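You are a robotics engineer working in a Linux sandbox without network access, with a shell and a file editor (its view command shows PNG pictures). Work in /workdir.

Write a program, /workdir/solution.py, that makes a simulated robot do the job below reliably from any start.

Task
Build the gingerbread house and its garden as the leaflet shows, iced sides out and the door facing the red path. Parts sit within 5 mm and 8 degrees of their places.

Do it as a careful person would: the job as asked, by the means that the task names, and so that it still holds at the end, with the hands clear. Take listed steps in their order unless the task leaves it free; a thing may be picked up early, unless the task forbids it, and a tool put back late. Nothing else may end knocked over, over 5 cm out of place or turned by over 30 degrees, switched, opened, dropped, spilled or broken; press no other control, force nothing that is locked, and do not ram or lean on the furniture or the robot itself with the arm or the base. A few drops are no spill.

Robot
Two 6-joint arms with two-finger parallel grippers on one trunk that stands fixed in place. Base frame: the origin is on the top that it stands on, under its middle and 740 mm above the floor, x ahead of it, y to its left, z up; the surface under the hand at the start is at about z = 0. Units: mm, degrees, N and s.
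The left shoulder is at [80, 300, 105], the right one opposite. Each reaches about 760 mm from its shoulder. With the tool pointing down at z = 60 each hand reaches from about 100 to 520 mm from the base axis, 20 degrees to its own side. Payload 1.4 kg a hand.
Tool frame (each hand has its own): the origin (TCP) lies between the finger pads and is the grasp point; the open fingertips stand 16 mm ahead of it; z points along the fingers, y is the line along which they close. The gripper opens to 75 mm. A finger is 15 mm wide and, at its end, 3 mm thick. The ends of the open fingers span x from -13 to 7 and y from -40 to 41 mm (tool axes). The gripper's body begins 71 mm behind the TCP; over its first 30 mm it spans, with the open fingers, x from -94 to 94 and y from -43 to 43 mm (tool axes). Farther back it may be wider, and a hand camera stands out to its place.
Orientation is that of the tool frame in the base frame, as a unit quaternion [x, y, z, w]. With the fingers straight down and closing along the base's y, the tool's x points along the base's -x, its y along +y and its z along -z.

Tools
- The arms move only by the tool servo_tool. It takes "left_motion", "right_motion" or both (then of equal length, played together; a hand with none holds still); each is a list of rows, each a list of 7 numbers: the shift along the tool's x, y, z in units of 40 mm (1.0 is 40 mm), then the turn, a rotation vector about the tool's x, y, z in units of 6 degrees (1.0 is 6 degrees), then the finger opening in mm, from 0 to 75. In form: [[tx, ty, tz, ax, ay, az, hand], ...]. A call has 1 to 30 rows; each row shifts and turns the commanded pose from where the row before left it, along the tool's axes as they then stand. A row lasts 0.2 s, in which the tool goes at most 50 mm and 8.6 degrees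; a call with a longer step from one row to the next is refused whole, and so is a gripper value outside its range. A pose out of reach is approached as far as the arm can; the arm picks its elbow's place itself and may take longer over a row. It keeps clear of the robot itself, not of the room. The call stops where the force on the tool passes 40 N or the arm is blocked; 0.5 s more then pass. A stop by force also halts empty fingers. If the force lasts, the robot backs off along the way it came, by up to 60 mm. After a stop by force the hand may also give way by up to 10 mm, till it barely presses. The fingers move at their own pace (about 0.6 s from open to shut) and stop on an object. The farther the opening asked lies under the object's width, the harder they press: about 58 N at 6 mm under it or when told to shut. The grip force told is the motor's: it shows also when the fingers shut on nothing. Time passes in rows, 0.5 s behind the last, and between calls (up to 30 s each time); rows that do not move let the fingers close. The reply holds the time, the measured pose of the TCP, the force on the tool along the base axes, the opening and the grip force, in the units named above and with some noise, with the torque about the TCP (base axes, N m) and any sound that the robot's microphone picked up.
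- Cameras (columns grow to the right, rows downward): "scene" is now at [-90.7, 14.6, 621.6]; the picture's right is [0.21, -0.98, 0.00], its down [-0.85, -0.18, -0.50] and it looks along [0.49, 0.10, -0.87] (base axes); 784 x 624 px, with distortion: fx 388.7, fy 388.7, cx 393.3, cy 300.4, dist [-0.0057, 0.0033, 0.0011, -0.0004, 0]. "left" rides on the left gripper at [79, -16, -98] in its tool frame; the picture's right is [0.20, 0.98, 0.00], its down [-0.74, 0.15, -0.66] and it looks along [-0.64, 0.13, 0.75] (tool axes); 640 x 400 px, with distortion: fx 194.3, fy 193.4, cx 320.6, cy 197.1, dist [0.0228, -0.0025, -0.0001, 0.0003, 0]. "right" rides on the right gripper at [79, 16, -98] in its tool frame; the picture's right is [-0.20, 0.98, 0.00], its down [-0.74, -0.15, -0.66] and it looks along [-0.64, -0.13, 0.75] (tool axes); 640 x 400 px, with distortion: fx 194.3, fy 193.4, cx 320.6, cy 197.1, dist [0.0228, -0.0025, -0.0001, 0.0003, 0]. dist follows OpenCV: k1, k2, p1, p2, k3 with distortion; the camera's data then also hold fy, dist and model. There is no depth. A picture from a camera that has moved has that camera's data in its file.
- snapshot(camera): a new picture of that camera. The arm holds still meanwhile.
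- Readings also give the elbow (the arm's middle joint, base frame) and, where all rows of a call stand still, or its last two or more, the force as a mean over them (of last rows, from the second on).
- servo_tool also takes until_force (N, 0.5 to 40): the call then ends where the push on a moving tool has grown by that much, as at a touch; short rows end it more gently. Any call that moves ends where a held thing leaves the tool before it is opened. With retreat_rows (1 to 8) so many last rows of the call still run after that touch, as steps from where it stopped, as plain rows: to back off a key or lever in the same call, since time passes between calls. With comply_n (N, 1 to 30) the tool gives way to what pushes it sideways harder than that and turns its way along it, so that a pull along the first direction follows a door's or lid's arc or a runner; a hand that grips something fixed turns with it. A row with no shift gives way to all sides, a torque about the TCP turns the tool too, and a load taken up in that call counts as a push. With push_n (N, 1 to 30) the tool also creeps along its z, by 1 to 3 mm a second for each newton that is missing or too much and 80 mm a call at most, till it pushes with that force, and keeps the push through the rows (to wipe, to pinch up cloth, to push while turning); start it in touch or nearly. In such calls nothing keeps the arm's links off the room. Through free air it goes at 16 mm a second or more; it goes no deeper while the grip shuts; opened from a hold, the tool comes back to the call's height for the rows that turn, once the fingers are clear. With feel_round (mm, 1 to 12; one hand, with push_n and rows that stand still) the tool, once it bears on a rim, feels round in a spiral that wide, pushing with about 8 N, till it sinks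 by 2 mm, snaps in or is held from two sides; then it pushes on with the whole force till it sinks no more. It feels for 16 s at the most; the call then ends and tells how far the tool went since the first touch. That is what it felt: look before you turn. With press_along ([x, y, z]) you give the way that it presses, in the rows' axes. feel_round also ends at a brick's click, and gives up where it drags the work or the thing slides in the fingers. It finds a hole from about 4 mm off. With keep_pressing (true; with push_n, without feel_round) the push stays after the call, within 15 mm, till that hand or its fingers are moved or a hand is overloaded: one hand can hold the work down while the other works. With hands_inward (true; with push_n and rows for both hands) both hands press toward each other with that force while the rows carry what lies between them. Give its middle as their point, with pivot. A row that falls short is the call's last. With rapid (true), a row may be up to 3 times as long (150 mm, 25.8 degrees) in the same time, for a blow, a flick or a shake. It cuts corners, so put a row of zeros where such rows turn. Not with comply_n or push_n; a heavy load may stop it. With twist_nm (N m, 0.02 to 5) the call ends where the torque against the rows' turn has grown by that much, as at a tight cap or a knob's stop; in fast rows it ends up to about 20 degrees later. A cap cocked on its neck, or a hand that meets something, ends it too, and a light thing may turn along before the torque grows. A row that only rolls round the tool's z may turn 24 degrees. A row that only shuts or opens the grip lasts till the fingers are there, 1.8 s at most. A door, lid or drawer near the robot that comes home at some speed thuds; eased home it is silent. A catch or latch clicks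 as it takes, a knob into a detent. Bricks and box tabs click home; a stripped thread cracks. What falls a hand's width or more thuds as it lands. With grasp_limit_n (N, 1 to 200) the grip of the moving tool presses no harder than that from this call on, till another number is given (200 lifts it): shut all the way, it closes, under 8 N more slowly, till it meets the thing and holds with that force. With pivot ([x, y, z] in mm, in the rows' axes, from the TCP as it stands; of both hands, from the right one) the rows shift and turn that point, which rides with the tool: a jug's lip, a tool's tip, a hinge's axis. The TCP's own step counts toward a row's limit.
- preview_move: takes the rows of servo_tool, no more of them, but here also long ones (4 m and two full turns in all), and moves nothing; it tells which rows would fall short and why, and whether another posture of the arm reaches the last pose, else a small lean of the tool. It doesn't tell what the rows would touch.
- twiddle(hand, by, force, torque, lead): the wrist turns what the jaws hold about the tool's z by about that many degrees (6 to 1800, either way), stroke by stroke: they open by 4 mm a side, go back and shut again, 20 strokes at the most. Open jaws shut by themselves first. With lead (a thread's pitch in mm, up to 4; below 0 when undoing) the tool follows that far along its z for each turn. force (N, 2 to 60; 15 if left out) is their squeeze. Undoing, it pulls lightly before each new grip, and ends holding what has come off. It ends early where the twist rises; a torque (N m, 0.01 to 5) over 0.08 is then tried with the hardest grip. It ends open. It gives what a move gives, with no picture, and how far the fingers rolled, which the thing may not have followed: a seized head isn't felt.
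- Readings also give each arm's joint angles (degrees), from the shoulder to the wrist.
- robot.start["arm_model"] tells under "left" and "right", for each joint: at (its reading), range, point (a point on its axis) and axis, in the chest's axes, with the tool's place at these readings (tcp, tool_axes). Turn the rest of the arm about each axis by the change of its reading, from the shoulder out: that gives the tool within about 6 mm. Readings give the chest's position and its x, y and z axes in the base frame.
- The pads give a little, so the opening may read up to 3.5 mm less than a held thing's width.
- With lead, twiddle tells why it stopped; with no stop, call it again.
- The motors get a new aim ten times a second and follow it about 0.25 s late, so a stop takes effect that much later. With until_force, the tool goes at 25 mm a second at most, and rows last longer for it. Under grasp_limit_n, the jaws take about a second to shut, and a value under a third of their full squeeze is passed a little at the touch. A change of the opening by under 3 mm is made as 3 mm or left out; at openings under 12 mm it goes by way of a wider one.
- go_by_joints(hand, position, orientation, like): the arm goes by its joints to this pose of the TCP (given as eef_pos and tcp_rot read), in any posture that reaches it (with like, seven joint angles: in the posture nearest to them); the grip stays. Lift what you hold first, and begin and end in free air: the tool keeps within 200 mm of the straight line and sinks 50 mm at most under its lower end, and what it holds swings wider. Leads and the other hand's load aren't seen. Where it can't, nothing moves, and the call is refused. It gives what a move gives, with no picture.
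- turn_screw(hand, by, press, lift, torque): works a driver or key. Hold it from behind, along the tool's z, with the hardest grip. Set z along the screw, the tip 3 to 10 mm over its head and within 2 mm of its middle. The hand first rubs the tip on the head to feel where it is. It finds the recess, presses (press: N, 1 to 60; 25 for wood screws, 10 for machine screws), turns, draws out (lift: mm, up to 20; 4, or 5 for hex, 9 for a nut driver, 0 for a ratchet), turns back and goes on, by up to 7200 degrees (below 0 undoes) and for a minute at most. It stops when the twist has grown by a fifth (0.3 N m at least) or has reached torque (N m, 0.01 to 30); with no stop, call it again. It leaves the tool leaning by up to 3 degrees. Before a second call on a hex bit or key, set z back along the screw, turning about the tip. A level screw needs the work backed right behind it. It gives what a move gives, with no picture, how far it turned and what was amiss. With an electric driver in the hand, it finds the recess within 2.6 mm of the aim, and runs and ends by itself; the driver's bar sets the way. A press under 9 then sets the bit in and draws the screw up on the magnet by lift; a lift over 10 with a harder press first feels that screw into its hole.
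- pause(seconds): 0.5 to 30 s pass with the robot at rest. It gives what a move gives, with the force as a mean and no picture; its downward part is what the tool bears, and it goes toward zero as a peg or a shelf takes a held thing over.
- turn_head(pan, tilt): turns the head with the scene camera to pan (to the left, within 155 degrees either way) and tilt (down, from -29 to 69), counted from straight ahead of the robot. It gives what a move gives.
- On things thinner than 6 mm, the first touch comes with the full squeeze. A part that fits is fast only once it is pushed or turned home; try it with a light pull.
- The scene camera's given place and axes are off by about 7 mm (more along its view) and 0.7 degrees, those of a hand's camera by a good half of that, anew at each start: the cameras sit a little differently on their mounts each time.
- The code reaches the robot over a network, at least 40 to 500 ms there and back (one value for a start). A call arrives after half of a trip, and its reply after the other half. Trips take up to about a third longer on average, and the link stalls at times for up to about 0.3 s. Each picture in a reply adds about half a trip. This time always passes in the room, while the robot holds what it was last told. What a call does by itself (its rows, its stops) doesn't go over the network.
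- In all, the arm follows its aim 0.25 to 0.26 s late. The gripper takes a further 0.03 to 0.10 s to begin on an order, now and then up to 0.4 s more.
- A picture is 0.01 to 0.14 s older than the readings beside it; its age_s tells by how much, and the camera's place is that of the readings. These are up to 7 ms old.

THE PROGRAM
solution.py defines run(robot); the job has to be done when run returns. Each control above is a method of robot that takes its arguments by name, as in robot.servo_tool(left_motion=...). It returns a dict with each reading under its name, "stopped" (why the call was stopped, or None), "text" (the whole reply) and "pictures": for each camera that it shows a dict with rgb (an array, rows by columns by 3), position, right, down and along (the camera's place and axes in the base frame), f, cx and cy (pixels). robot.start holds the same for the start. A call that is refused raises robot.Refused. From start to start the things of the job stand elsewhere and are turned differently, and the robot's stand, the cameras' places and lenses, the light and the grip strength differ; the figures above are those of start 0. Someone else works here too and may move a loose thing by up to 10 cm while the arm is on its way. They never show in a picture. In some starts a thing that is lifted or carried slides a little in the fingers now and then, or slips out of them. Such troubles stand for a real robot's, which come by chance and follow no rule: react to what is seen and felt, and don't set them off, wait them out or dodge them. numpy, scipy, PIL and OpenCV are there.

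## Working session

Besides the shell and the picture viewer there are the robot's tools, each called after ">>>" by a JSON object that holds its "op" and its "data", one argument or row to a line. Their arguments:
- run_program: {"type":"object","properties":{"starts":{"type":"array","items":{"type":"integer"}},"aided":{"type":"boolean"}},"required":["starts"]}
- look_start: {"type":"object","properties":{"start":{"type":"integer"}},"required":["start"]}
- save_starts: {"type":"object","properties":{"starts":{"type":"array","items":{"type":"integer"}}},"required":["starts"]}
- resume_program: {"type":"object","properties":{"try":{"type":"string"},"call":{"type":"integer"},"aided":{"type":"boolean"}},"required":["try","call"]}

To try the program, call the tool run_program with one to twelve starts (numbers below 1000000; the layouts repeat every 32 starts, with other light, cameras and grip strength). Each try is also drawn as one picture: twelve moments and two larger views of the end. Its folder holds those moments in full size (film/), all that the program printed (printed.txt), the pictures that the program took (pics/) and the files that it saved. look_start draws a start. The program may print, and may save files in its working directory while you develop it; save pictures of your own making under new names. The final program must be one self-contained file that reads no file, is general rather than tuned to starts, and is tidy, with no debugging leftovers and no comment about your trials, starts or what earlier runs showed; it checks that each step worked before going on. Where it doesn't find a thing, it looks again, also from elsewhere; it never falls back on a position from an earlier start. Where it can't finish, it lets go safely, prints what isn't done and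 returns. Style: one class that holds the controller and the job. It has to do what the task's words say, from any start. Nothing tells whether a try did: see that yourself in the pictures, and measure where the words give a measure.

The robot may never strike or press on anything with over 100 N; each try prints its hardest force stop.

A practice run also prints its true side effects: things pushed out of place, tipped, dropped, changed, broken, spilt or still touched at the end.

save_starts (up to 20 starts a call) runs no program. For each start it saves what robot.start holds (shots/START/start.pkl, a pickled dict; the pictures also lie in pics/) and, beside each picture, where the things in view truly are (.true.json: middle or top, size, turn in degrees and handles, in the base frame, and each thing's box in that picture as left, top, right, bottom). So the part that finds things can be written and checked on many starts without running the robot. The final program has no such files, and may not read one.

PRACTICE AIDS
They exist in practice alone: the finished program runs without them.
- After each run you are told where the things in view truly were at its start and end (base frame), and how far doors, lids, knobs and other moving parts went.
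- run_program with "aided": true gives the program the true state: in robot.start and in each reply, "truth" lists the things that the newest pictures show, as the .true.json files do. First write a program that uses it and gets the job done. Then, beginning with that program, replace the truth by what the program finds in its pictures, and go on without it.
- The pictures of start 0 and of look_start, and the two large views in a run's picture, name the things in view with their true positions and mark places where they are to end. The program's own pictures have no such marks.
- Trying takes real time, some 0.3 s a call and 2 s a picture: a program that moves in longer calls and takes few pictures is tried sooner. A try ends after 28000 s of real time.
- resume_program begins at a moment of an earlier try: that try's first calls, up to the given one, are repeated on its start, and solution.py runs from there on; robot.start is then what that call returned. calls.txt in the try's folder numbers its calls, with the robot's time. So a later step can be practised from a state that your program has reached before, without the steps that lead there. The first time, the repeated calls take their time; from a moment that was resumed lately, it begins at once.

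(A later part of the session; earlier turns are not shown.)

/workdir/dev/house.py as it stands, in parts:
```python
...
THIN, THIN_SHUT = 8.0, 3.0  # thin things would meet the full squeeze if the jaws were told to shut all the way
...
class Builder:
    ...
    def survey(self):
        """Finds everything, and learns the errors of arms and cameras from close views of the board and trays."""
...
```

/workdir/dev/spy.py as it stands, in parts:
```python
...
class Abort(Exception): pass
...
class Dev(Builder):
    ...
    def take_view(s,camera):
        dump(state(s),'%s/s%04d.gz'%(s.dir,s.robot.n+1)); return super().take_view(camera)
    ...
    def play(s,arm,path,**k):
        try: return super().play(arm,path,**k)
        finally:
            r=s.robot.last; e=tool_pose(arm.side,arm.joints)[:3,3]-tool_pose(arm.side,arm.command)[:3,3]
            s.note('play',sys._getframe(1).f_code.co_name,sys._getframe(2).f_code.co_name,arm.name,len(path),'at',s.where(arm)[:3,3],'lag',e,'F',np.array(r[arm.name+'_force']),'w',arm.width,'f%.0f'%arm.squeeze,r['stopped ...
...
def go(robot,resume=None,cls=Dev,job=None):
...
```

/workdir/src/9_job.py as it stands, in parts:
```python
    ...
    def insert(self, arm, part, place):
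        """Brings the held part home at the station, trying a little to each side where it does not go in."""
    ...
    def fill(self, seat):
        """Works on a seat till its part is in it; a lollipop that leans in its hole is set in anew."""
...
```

```bash
cd /workdir; cat > solution.py <<'E'
import sys; sys.path.insert(0,'/workdir/dev')
from spy import *
class Probe(Dev):
    def grip(s,arm,opening):
        if opening!=THIN_SHUT: return super().grip(arm,opening)
        def to(w,**k):
            arm.opening=w; s.play(arm,np.array([arm.command]),**k); return '%.1f/%.0f'%(arm.width,arm.squeeze)
        print('open',to(20,grasp_limit_n=200))
        for w in (8,6,5.5,5,4.5,4,3.5,3,5):
            print(w,to(w),to(w),'| open',to(15))
            s.take_view(arm.camera)
        raise Abort()
def job(b):
    b.robot.limit=300
    b.survey()
    for seat in b.seats:
        if 'lolli' in seat.form: seat.tries=14; b.fill(seat)
def run(robot): go(robot,job=job,cls=Probe)
E
```

```text
(no output)
```

>>> {"op": "run_program", "data": {
  "starts": [34,36,66,68],
  "aided": true
}}

```text
start 34: the program ran to its end; ended at 293 s after 149 calls; force stops 0; side effects: ginger lolly orange broken; picture: runs/024_start34/film.png
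truly, at the start (base frame, mm): snow board middle [327.0, -120.0, 9.0], turned -92.0 degrees; front gable middle [426.0, 266.0, 68.0], turned -2.0 degrees; side wall middle [421.0, 140.0, 40.0], turned -2.0 degrees; roof panel middle [161.0, 89.0, 25.0], turned 31.0 degrees; lower tree half middle [457.0, -339.0, 39.0], turned 0.0 degrees; upper tree half middle [457.0, -467.0, 45.0], turned 0.0 degrees; garden fence middle [381.0, -339.0, 27.0], turned 0.0 degrees; back gable middle [424.0, 204.0, 68.0], turned -2.0 degrees; side wall middle [419.0, 76.0, 40.0], turned -2.0 degrees; roof panel middle [234.0, 312.0, 28.0], turned 178.0 degrees; lower tree half middle [457.0, -403.0, 39.0], turned 0.0 degrees; upper tree half middle [457.0, -531.0, 45.0], turned 0.0 degrees; garden fence middle [381.0, -403.0, 27.0], turned 0.0 degrees; gingerbread man middle [381.0, -467.0, 37.0], turned 0.0 degrees; candy stick middle [235.0, -435.0, 26.0], turned -90.0 degrees; red lollipop middle [490.0, -634.0, 8.0], turned 140.0 degrees
truly, at the end (base frame, mm): snow board middle [327.0, -120.0, 9.0], turned -92.0 degrees; front gable middle [426.0, 266.0, 68.0], turned -2.0 degrees; side wall middle [421.0, 140.0, 40.0], turned -2.0 degrees; roof panel middle [161.0, 89.0, 25.0], turned 31.0 degrees; lower tree half middle [457.0, -339.0, 39.0], turned 0.0 degrees; upper tree half middle [457.0, -467.0, 45.0], turned 0.0 degrees; garden fence middle [381.0, -339.0, 27.0], turned 0.0 degrees; back gable middle [424.0, 204.0, 68.0], turned -2.0 degrees; side wall middle [419.0, 76.0, 40.0], turned -2.0 degrees; roof panel middle [234.0, 312.0, 28.0], turned 178.0 degrees; lower tree half middle [457.0, -403.0, 39.0], turned 0.0 degrees; upper tree half middle [457.0,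 -531.0, 45.0], turned 0.0 degrees; garden fence middle [381.0, -403.0, 27.0], turned 0.0 degrees; gingerbread man middle [381.0, -467.0, 37.0], turned 0.0 degrees; candy stick middle [235.0, -435.0, 26.0], turned -90.0 degrees; red lollipop middle [490.0, -634.0, 8.0], turned 140.0 degrees
LOG /workdir/logs/31033352_11634
open 20.0/0
8 7.9/0 7.9/0 | open 14.9/0
6 5.9/1 5.9/0 | open 14.9/0
5.5 5.8/1 5.8/0 | open 14.8/0
5 4.8/2 4.8/1 | open 14.8/0
4.5 4.3/4 4.3/4 | open 15.4/0
4 3.8/3 3.8/4 | open 14.8/0
3.5 4.6/0 4.6/0 | open 15.4/0
3 3.5/4 3.5/4 | open 15.5/0
5 4.9/0 4.9/0 | open 14.8/0
arm, part, plan.grasp)
    ~~~~~~~~~^^^^^^^^^^^^^^^^^^^^^^^
  File "/workdir/dev/house.py", line 1803, in pick
    self.grip(arm, THIN_SHUT if grasp.width < THIN else 0.0)
    ~~~~~~~~~^^^^^^^^^^^^^^^^^^^^^^^^^^^^^^^^^^^^^^^^^^^^^^^
  File "solution.py", line 12, in grip
    raise Abort()
spy.Abort

EMPTY ['left wall', 'right wall', 'back gable', 'front gable', 'orange lollipop', 'red lollipop', 'green gumdrop', 'purple gumdrop', 'yellow gumdrop', 'left roof panel', 'right roof panel', 'candy stick', 'left lower tree half', 'right lower tree half', 'left upper tree half', 'right upper tree half', 'left fence', 'right fence', 'gingerbread man'] real 292

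start 36: the program ran to its end; ended at 318 s after 168 calls; force stops 0; side effects: ginger lolly orange broken; picture: runs/024_start36/film.png
truly, at the start (base frame, mm): snow board middle [353.0, -136.0, 9.0], turned -90.0 degrees; front gable middle [402.0, 274.0, 68.0], turned -4.0 degrees; side wall middle [392.0, 147.0, 40.0], turned -4.0 degrees; roof panel middle [243.0, -95.0, 30.0], turned 76.0 degrees; lower tree half middle [457.0, -339.0, 39.0], turned 0.0 degrees; upper tree half middle [457.0, -467.0, 45.0], turned 0.0 degrees; garden fence middle [381.0, -339.0, 27.0], turned 0.0 degrees; back gable middle [397.0, 211.0, 68.0], turned -4.0 degrees; side wall middle [387.0, 84.0, 40.0], turned -4.0 degrees; roof panel middle [249.0, 255.0, 29.0], turned -94.0 degrees; lower tree half middle [457.0, -403.0, 39.0], turned 0.0 degrees; upper tree half middle [457.0, -531.0, 45.0], turned 0.0 degrees; garden fence middle [381.0, -403.0, 27.0], turned 0.0 degrees; gingerbread man middle [381.0, -467.0, 37.0], turned 0.0 degrees; candy stick middle [235.0, -435.0, 26.0], turned -90.0 degrees; red lollipop middle [343.0, -648.0, 8.0], turned 87.0 degrees
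truly, at the end (base frame, mm): snow board middle [353.0, -136.0, 9.0], turned -90.0 degrees; front gable middle [402.0, 274.0, 68.0], turned -4.0 degrees; side wall middle [392.0, 147.0, 40.0], turned -4.0 degrees; roof panel middle [178.0, -68.0, 13.0], turned 5.0 degrees; lower tree half middle [457.0, -339.0, 39.0], turned 0.0 degrees; upper tree half middle [457.0, -467.0, 45.0], turned 0.0 degrees; garden fence middle [381.0, -339.0, 27.0], turned 0.0 degrees; back gable middle [397.0, 211.0, 68.0], turned -4.0 degrees; side wall middle [387.0, 84.0, 40.0], turned -4.0 degrees; roof panel middle [249.0, 255.0, 29.0], turned -94.0 degrees; lower tree half middle [457.0, -403.0, 39.0], turned 0.0 degrees; upper tree half middle [457.0, -531.0, 45.0], turned 0.0 degrees; garden fence middle [381.0, -403.0, 27.0], turned 0.0 degrees; gingerbread man middle [381.0, -467.0, 37.0], turned 0.0 degrees; candy stick middle [235.0, -435.0, 26.0], turned -90.0 degrees; red lollipop middle [343.0, -648.0, 8.0], turned 87.0 degrees
LOG /workdir/logs/31033352_11647
open 19.9/0
8 7.9/0 7.9/0 | open 14.9/0
6 6.0/0 6.0/0 | open 14.9/0
5.5 6.2/0 6.2/0 | open 15.4/0
5 5.0/2 5.0/2 | open 14.9/0
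4.5 4.8/4 4.8/4 | open 14.6/0
4 4.3/6 4.3/6 | open 15.4/0
3.5 4.3/8 4.3/9 | open 15.1/0
3 4.3/10 4.3/10 | open 15.1/0
5 4.8/3 4.8/3 | open 14.9/0
arm, part, plan.grasp)
    ~~~~~~~~~^^^^^^^^^^^^^^^^^^^^^^^
  File "/workdir/dev/house.py", line 1803, in pick
    self.grip(arm, THIN_SHUT if grasp.width < THIN else 0.0)
    ~~~~~~~~~^^^^^^^^^^^^^^^^^^^^^^^^^^^^^^^^^^^^^^^^^^^^^^^
  File "solution.py", line 12, in grip
    raise Abort()
spy.Abort

EMPTY ['left wall', 'right wall', 'back gable', 'front gable', 'orange lollipop', 'red lollipop', 'green gumdrop', 'purple gumdrop', 'yellow gumdrop', 'left roof panel', 'right roof panel', 'candy stick', 'left lower tree half', 'right lower tree half', 'left upper tree half', 'right upper tree half', 'left fence', 'right fence', 'gingerbread man'] real 290

start 66: the program ran to its end; ended at 447 s after 281 calls; force stops 0; side effects: ginger lolly orange broken; picture: runs/024_start66/film.png
truly, at the start (base frame, mm): snow board middle [327.0, -120.0, 9.0], turned -92.0 degrees; front gable middle [426.0, 266.0, 68.0], turned -2.0 degrees; side wall middle [421.0, 140.0, 40.0], turned -2.0 degrees; roof panel middle [161.0, 89.0, 25.0], turned 31.0 degrees; lower tree half middle [457.0, -339.0, 39.0], turned 0.0 degrees; upper tree half middle [457.0, -467.0, 45.0], turned 0.0 degrees; garden fence middle [381.0, -339.0, 27.0], turned 0.0 degrees; back gable middle [424.0, 204.0, 68.0], turned -2.0 degrees; side wall middle [419.0, 76.0, 40.0], turned -2.0 degrees; roof panel middle [234.0, 312.0, 28.0], turned 178.0 degrees; lower tree half middle [457.0, -403.0, 39.0], turned 0.0 degrees; upper tree half middle [457.0, -531.0, 45.0], turned 0.0 degrees; garden fence middle [381.0, -403.0, 27.0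], turned 0.0 degrees; gingerbread man middle [381.0, -467.0, 37.0], turned 0.0 degrees; candy stick middle [235.0, -435.0, 26.0], turned -90.0 degrees; red lollipop middle [490.0, -634.0, 8.0], turned 140.0 degrees
truly, at the end (base frame, mm): snow board middle [327.0, -120.0, 9.0], turned -92.0 degrees; front gable middle [426.0, 266.0, 68.0], turned -2.0 degrees; side wall middle [421.0, 140.0, 40.0], turned -2.0 degrees; roof panel middle [161.0, 89.0, 25.0], turned 31.0 degrees; lower tree half middle [457.0, -339.0, 39.0], turned 0.0 degrees; upper tree half middle [457.0, -467.0, 45.0], turned 0.0 degrees; garden fence middle [381.0, -339.0, 27.0], turned 0.0 degrees; back gable middle [424.0, 204.0, 68.0], turned -2.0 degrees; side wall middle [419.0, 76.0, 40.0], turned -2.0 degrees; roof panel middle [234.0, 315.0, 27.0], turned 178.0 degrees; lower tree half middle [457.0, -403.0, 39.0], turned 0.0 degrees; upper tree half middle [457.0, -531.0, 45.0], turned 0.0 degrees; garden fence middle [381.0, -403.0, 27.0], turned 0.0 degrees; gingerbread man middle [381.0, -467.0, 37.0], turned 0.0 degrees; candy stick middle [235.0, -435.0, 26.0], turned -90.0 degrees; red lollipop middle [490.0, -634.0, 8.0], turned 140.0 degrees
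LOG /workdir/logs/31033352_11641
open 19.5/0
8 7.1/0 7.1/0 | open 15.1/0
6 6.3/0 6.3/0 | open 15.3/0
5.5 5.2/4 5.2/4 | open 15.1/0
5 5.2/4 5.2/4 | open 15.1/0
4.5 5.2/5 5.2/4 | open 15.1/0
open 20.6/0
8 6.9/0 6.9/0 | open 14.9/0
6 6.1/0 6.1/0 | open 15.1/0
5.5 6.3/0 6.3/0 | open 15.1/0
5 4.4/0 4.4/0 | open 15.3/0
4.5 4.8/0 4.8/0 | open 14.7/0
4 3.6/0 3.6/0 | open 14.7/0
3.5 3.1/0 3.1/0 | open 15.1/0
3 2.3/0 2.3/0 | open 15.3/0
5 4.6/0 4.6/0 | open 14.7/0
arm, part, plan.grasp)
    ~~~~~~~~~^^^^^^^^^^^^^^^^^^^^^^^
  File "/workdir/dev/house.py", line 1803, in pick
    self.grip(arm, THIN_SHUT if grasp.width < THIN else 0.0)
    ~~~~~~~~~^^^^^^^^^^^^^^^^^^^^^^^^^^^^^^^^^^^^^^^^^^^^^^^
  File "solution.py", line 12, in grip
    raise Abort()
spy.Abort

EMPTY ['left wall', 'right wall', 'back gable', 'front gable', 'orange lollipop', 'red lollipop', 'green gumdrop', 'purple gumdrop', 'yellow gumdrop', 'left roof panel', 'right roof panel', 'candy stick', 'left lower tree half', 'right lower tree half', 'left upper tree half', 'right upper tree half', 'left fence', 'right fence', 'gingerbread man'] real 449

start 68: the program ran to its end; ended at 531 s after 301 calls; force stops 0; side effects: ginger lolly orange on the floor; ginger lolly orange broken; picture: runs/024_start68/film.png
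truly, at the start (base frame, mm): snow board middle [353.0, -136.0, 9.0], turned -90.0 degrees; front gable middle [402.0, 274.0, 68.0], turned -4.0 degrees; side wall middle [392.0, 147.0, 40.0], turned -4.0 degrees; roof panel middle [243.0, -95.0, 30.0], turned 76.0 degrees; lower tree half middle [457.0, -339.0, 39.0], turned 0.0 degrees; upper tree half middle [457.0, -467.0, 45.0], turned 0.0 degrees; garden fence middle [381.0, -339.0, 27.0], turned 0.0 degrees; back gable middle [397.0, 211.0, 68.0], turned -4.0 degrees; side wall middle [387.0, 84.0, 40.0], turned -4.0 degrees; roof panel middle [249.0, 255.0, 29.0], turned -94.0 degrees; lower tree half middle [457.0, -403.0, 39.0], turned 0.0 degrees; upper tree half middle [457.0, -531.0, 45.0], turned 0.0 degrees; garden fence middle [381.0, -403.0, 27.0], turned 0.0 degrees; gingerbread man middle [381.0, -467.0, 37.0], turned 0.0 degrees; candy stick middle [235.0, -435.0, 26.0], turned -90.0 degrees; red lollipop middle [343.0, -648.0, 8.0], turned 87.0 degrees
truly, at the end (base frame, mm): snow board middle [353.0, -136.0, 9.0], turned -90.0 degrees; front gable middle [402.0, 274.0, 68.0], turned -4.0 degrees; side wall middle [392.0, 147.0, 40.0], turned -4.0 degrees; roof panel middle [178.0, -168.0, 13.0], turned -9.0 degrees; lower tree half middle [457.0, -339.0, 39.0], turned 0.0 degrees; upper tree half middle [457.0, -467.0, 45.0], turned 0.0 degrees; back gable middle [397.0, 211.0, 68.0], turned -4.0 degrees; side wall middle [387.0, 84.0, 40.0], turned -4.0 degrees; roof panel middle [249.0, 255.0, 29.0], turned -94.0 degrees; lower tree half middle [457.0, -403.0, 39.0], turned 0.0 degrees; upper tree half middle [457.0, -531.0, 45.0], turned 0.0 degrees; garden fence middle [381.0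, -403.0, 27.0], turned 0.0 degrees; gingerbread man middle [381.0, -467.0, 37.0], turned 0.0 degrees; candy stick middle [235.0, -435.0, 26.0], turned -90.0 degrees; red lollipop middle [343.0, -648.0, 8.0], turned 87.0 degrees; orange lollipop middle [172.0, 1363.0, -734.0], turned 41.0 degrees
LOG /workdir/logs/31033352_11625
open 20.0/0
8 8.1/0 8.1/0 | open 15.2/0
6 5.9/0 5.9/0 | open 15.2/0
5.5 5.9/0 5.9/0 | open 14.8/0
5 5.9/0 5.9/0 | open 14.8/0
4.5 4.4/4 4.4/5 | open 15.5/0
4 4.4/1 4.4/1 | open 15.5/0
3.5 3.7/6 3.7/5 | open 14.8/0
177 TEXT ['heard: thud, thud, thud, thud']
,path,**k)
                ~~~~~~~~~~~~^^^^^^^^^^^^^^
  File "/workdir/dev/house.py", line 1455, in play
    reply = self.robot.servo_tool(**self.rows(arm, piece), **options)
  File "/workdir/dev/spy.py", line 40, in call
    if s.n>s.limit: raise Abort()
                    ^^^^^^^^^^^^^
spy.Abort

EMPTY ['left wall', 'right wall', 'back gable', 'front gable', 'orange lollipop', 'red lollipop', 'green gumdrop', 'purple gumdrop', 'yellow gumdrop', 'left roof panel', 'right roof panel', 'candy stick', 'left lower tree half', 'right lower tree half', 'left upper tree half', 'right upper tree half', 'left fence', 'right fence', 'gingerbread man'] real 475
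```

```bash
cd /workdir; ls; ls src dev; wc -l src/*.py; cat solution.py
```

```text
dev
logs
pics
runs
shots
solution.py
src
src_019
src_ctx9_backup
start0
dev:
__pycache__
a.txt
a_.py
armba.py
armfit.py
b.txt
ba_board.py
board_views.pkl
bv_4872.pkl
bv_4886.pkl
bv_4892.pkl
bv_4896.pkl
cal2.py
cal_lolly.py
coll.py
e1.py
ed.py
ev.sh
ext.py
fin.py
fitjaw.py
flat.pkl
flat2.pkl
house.py
layouts.pkl
lg.sh
lib.py
lolchk.py
lolchk2.py
mk.py
mos.py
o2.py
ortho.py
par.sh
probe_d.py
probe_sc.py
pv_4872.pkl
pv_4886.pkl
pv_4892.pkl
pv_4896.pkl
rd.py
resid.pkl
resid.py
roofchk.py
roofpress.py
sc.pkl
sc.py
scale.py
scfit.py
seatstat.py
sh.py
shp.py
spy.py
starts.pkl
t1.py
t2.py
t3.py
t4.py
t5.py
t6.py
t7.py
t8.py
t_rw.py
t_sc.py
t_sc2.py
t_sc3.py
t_sc4.py
tri.py
viz.py
why.py

src:
1_geometry.py
2_shapes.py
3_vision.py
4_parts.py
5_filter.py
6_find.py
7_motion.py
8_plan.py
9_job.py
   242 src/1_geometry.py
   293 src/2_shapes.py
   230 src/3_vision.py
   147 src/4_parts.py
   280 src/5_filter.py
   237 src/6_find.py
   194 src/7_motion.py
   130 src/8_plan.py
   402 src/9_job.py
  2155 total
import sys; sys.path.insert(0,'/workdir/dev')
from spy import *
class Probe(Dev):
    def grip(s,arm,opening):
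        if opening!=THIN_SHUT: return super().grip(arm,opening)
        def to(w,**k):
            arm.opening=w; s.play(arm,np.array([arm.command]),**k); return '%.1f/%.0f'%(arm.width,arm.squeeze)
        print('open',to(20,grasp_limit_n=200))
        for w in (8,6,5.5,5,4.5,4,3.5,3,5):
            print(w,to(w),to(w),'| open',to(15))
            s.take_view(arm.camera)
        raise Abort()
def job(b):
    b.robot.limit=300
    b.survey()
    for seat in b.seats:
        if 'lolli' in seat.form: seat.tries=14; b.fill(seat)
def run(robot): go(robot,job=job,cls=Probe)
```

```bash
cd /workdir; wc -c src/*.py; cat src/4_parts.py
```

```text
 10143 src/1_geometry.py
 15824 src/2_shapes.py
 12472 src/3_vision.py
  8882 src/4_parts.py
 14186 src/5_filter.py
 13374 src/6_find.py
 11583 src/7_motion.py
  8269 src/8_plan.py
 20124 src/9_job.py
114857 total
# ---------------------------------------------------------------- the parts: how they are held, lie and fit

FLIPS = spin("z", [0, 180])
SPINS = spin("z", np.arange(0, 360, 15))
END_OVER_END = spin("x", 180)
GRIP_FORCE = 15.0
THIN, THIN_SHUT = 8.0, 3.0  # thin things would meet the full squeeze if the jaws were told to shut all the way
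HOLE_DEPTH = 11.0
CAMERA_SIGHT = np.array([-0.6, 0, 0.8])  # from a hand's camera to its fingertips
# Offsets in a part's x and y that are tried in turn till it goes in.
NUDGES = [(0, 0), (0, 0), (0, 0), (2, 0), (-2, 0), (0, 1.6), (0, -1.6), (4, 0), (-4, 0)]
SPIRAL = arc(0, 0, 1, 0, 1050, 36) * np.r_[np.linspace(0.8, 4, 32), 3, 2, 1, 0][:, None]
NUDGES_ACROSS = [(0, y) for y in (0, 0, -1.2, 1.2, 0, -0.6, 0.6, -2.4, 2.4, -1.8, 1.8)]


def grasps(spot, turns, depth, width, pinch, cost=0.0, unfit=0.0, girth=0.0):
    """Tool poses in the part's frame. The pads meet the part at the spot, that far along the tool's z, and bring
    the pinch points (given from the spot) into the middle between them. A grasp costs more for seating the part if
    it is unfit for that. The open jaws have to pass the part's girth."""
    return [Record(pose=shift(*spot) @ turn @ flip @ POINT_DOWN @ shift(1, 0, -depth), width=width, cost=cost, unfit=unfit,
                   girth=max(girth, width), pinch=np.add(spot, pinch)) for turn in turns for flip in FLIPS]


def tilts(low, high, step=10):
    return spin("y", np.arange(low, high + 1, step))


def kind(form, holds, turns, rests, tint, patch, mark=(0, 0, 0), feet=((0, 0, 0),), **more):
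    """Turns leave the part looking the same. Rests are its poses on a flat top, below the mark, which is the middle
    of a patch (mm2) of that tint. Its seat bears it at the feet, and may be a tight fit, with more leeway along some
    of the part's axes. The wobble is by how many degrees the part may turn any way in the jaws."""
    def fits(grasp):
        balls = carried(grasp.pose, hand_balls(1, grasp.width + 3))
        return (surface_distance(SHAPES[form], balls[:, :3]) > balls[:, 3]).all()
    fields = dict(grasps=list(filter(fits, holds)), turns=turns, rests=rests, tint=tint, patch=patch, wobble=0.0,
                  mark=np.array(mark, float), feet=np.array(feet, float), tight=False, leeway=1.0, nudges=NUDGES)
    return Record(**{**fields, **more})


def plate_kind(form, heights, tint, patch, edgewise=()):
    """Is taken by its faces at these heights, or by its edges at some (height, width)."""
    faces, edges = [(10, 0, 0), (-10, 0, 0), (0, 0, 10)], [(0, 0, -6), (0, 0, 6)]
    holds = [grasp for rank, z in enumerate(heights) for grasp in
             grasps((0, 0, z), tilts(-60, 60, 5), 10.5 if form == "upper tree" else 8, 6, faces, rank / 2)]
    holds += [grasp for z, width in edgewise
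              for grasp in grasps((0, 0, z), spin("z", 90) @ tilts(-60, 60, 5), 9, width, edges, 3)]
    middle = 0.55 * SHAPES[form].low[2] + 0.45 * SHAPES[form].high[2]
    rests = shift(0, 0, 3) @ spin("x", [90, -90]) @ shift(0, 0, -middle)
    return kind(form, holds, FLIPS[:1] if "wall" in form or "gable" in form else FLIPS, rests, tint, patch, (0, 0, middle))


def lollipop_kind(colour):
    """The ball turns in the jaws, so it is seated by its stick, with the ball just in front of the fingers."""
    holds = [grasp for slant in (0, 25, -25, 50, -50) for grasp in
             grasps((0, 0, 0), spin("x", slant) @ tilts(0, 130, 13), 9, 2 * BALL, [(0, 0, 0)], 2 + abs(slant) / 20, np.inf)]
    for tilt, depth in ((32, 16), (36, 15.5), (40, 15), (44, 14.5), (48, 14.5), (53, 14), (65, 13), (80, 12), (95, 11)):
        spot = (0, 0, -21 / np.sin(tilt * DEGREE))
        holds += grasps(spot, [spin("y", tilt)], depth, 6.2, [(0, 0, 0), (0, 0, 10)], abs(tilt - 44) / 20, girth=2 * BALL)[:1]
    return kind(colour + " lollipop", holds, SPINS, [shift(0, 0, BALL) @ spin("y", 80.2)], colour, 480,
                feet=[(0, 0, HOLE_DEPTH - LOLLIPOP_TIP)])


def gumdrop_kind(colour):
    axis = [(0, 0, -5), (0, 0, 5)]
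    holds = [grasp for z, depth, cost in ((3, 9, 0), (3, 11, 0.3), (5, 11.5, 0.8), (5, 13, 2))
             for grasp in grasps((0, 0, z), tilts(0, 130), depth, 18, axis, cost)]
    holds += grasps((0, 0, 0), [UPRIGHT], 11, 2 * GUMDROP_HALF, [(0, 0, 0)], 3)
    rests = [shift(0, 0, GUMDROP_HALF), shift(0, 0, 9) @ spin("y", 90)]
    return kind(colour + " gumdrop", holds, SPINS, rests, colour, 380, wobble=1.0)


def roof_kind():
    """The grip narrows the whole panel, so its slots meet the pegs only if the jaws close across it."""
    holds = [grasp for tilt, depth in ((0, 9), (15, 10), (-15, 10), (30, 11), (-30, 11)) for turn in range(-90, 90, 15)
             for grasp in grasps((0, 0, 11), [spin("z", 90 + turn) @ spin("y", tilt)], depth, 22, [(0, 0, -6), (0, 0, 6)],
                                 abs(tilt) / 30, {0: 0, 15: 2, 30: 25}.get(abs(turn), np.inf))]
    return kind("roof", holds, FLIPS, [shift(0, 0, 6)], "pink", 560, (0, 0, 10), [(0, 59.5, 0), (0, -59.5, 0)],
                wobble=1.5, tight=True, leeway=np.array([3.0, 1, 1]), nudges=NUDGES_ACROSS)


def stick_kind():
    holds = grasps((0, 0, 0), tilts(45, 135, 5), 12.5, 12, [(0, 0, -8), (0, 0, 8)])
    turns = np.concatenate([SPINS, END_OVER_END @ SPINS])
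    return kind("candy stick", holds, turns, [shift(0, 0, 6) @ spin("y", 90)], "red", 100, feet=[(0, 0, 50), (0, 0, -50)])


KINDS = {
    "wall": plate_kind("wall", (44,), "ginger", 6000),
    "back gable": plate_kind("back gable", (90, 76, 62), "ginger", 9000),
    "front gable": plate_kind("front gable", (90, 76, 62), "ginger", 8000),
    "lower tree": plate_kind("lower tree", (32, 44), "green", 2000),
    "upper tree": plate_kind("upper tree", (69,), "green", 2000),
    "fence": plate_kind("fence", (19,), "ginger", 1400, [(17, 48)]),
    "man": plate_kind("man", (30, 42), "ginger", 1400, [(44.5, 18.4), (28, 40)]),
    "roof": roof_kind(),
    "candy stick": stick_kind(),
    **{colour + " lollipop": lollipop_kind(colour) for colour in LOLLIPOP_HOLES},
    **{colour + " gumdrop": gumdrop_kind(colour) for colour in GUMDROP_HOLES},
}
LOOSE = ["roof", "roof", "red lollipop", "orange lollipop", "yellow gumdrop"]


def station(parent, pose, depth=0.0, way=UP, aside=(0, 0, 0), **more):
    """A place for a part. It comes out along the way, is free after that depth, and then also moves aside. The place
    needs other seats to be filled; with an anchor, it shifts with that point of their parts."""
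    fields = dict(parent=parent, pose=pose, depth=depth, way=np.asarray(way, float), aside=np.asarray(aside, float),
                  needs=[], anchor=None, toll=0.0, part=None)
    return Record(**{**fields, **more})


def leaflet_seats(board):
    """The parts' places on the board, in the leaflet's order."""
    seats = {}

    def add(name, form, pose, depth=TAB, **more):
        seats[name] = station(board, pose, depth, name=name, form=form, **more)

    for hand, side in SIDES.items():
        add(hand + " wall", "wall", shift(WALL_X, side * WALL_Y, 0) @ spin("z", 90 + 90 * side))
    for name, x, side in zip(("back gable", "front gable"), GABLE_X, (1, -1)):
        add(name, name, shift(x, 0, 0) @ spin("z", 90 * side), aside=(0.6 * side, 0, 0))
    for colour, (x, y) in LOLLIPOP_HOLES.items():
        add(colour + " lollipop", colour + " lollipop", shift(x, y, LOLLIPOP_TIP - HOLE_DEPTH), HOLE_DEPTH)
    for colour, (x, y) in GUMDROP_HOLES.items():
        add(colour + " gumdrop", colour + " gumdrop", shift(x, y, GUMDROP_HALF - HOLE_DEPTH), HOLE_DEPTH)
    gables = [seats["back gable"], seats["front gable"]]
    for hand, side in SIDES.items():
        slope = shift(WALL_X, 0, RIDGE) @ spin("x", -45 * side)
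        add(hand + " roof panel", "roof", slope @ shift(0, side * PEG_FROM_RIDGE, 6) @ spin("z", 90), PEG,
            way=slope[:3, 2], needs=gables)
    add("candy stick", "candy stick", shift(WALL_X, 0, RIDGE + 8.5) @ spin("y", 90), 0,
        needs=[seats[hand + " roof panel"] for hand in SIDES], anchor=0 * UP)
    for hand, side in SIDES.items():
        add(hand + " lower tree half", "lower tree", shift(TREE_X, side * TREE_Y, 0) @ spin("z", 90))
    for hand, side in SIDES.items():
        add(hand + " upper tree half", "upper tree", shift(TREE_X, side * TREE_Y, 0), 58,
            needs=[seats[hand + " lower tree half"]], anchor=45 * UP)
    for hand, side in SIDES.items():  # The fences go in leaning a little, so that the hand clears the roof.
        add(hand + " fence", "fence", shift(FRONT_X - 0.4, side * FENCE_Y, 0) @ spin("y", -3.5) @ spin("z", 90))
    add("gingerbread man", "man", shift(FRONT_X, 0, 0) @ spin("z", 90))
    return list(seats.values())


# Whose empty seats a part may stand in while it is taken anew; by default those of its own form.
LODGINGS = {"wall": ("wall", "back gable", "front gable"), "back gable": ("front gable",)}
```

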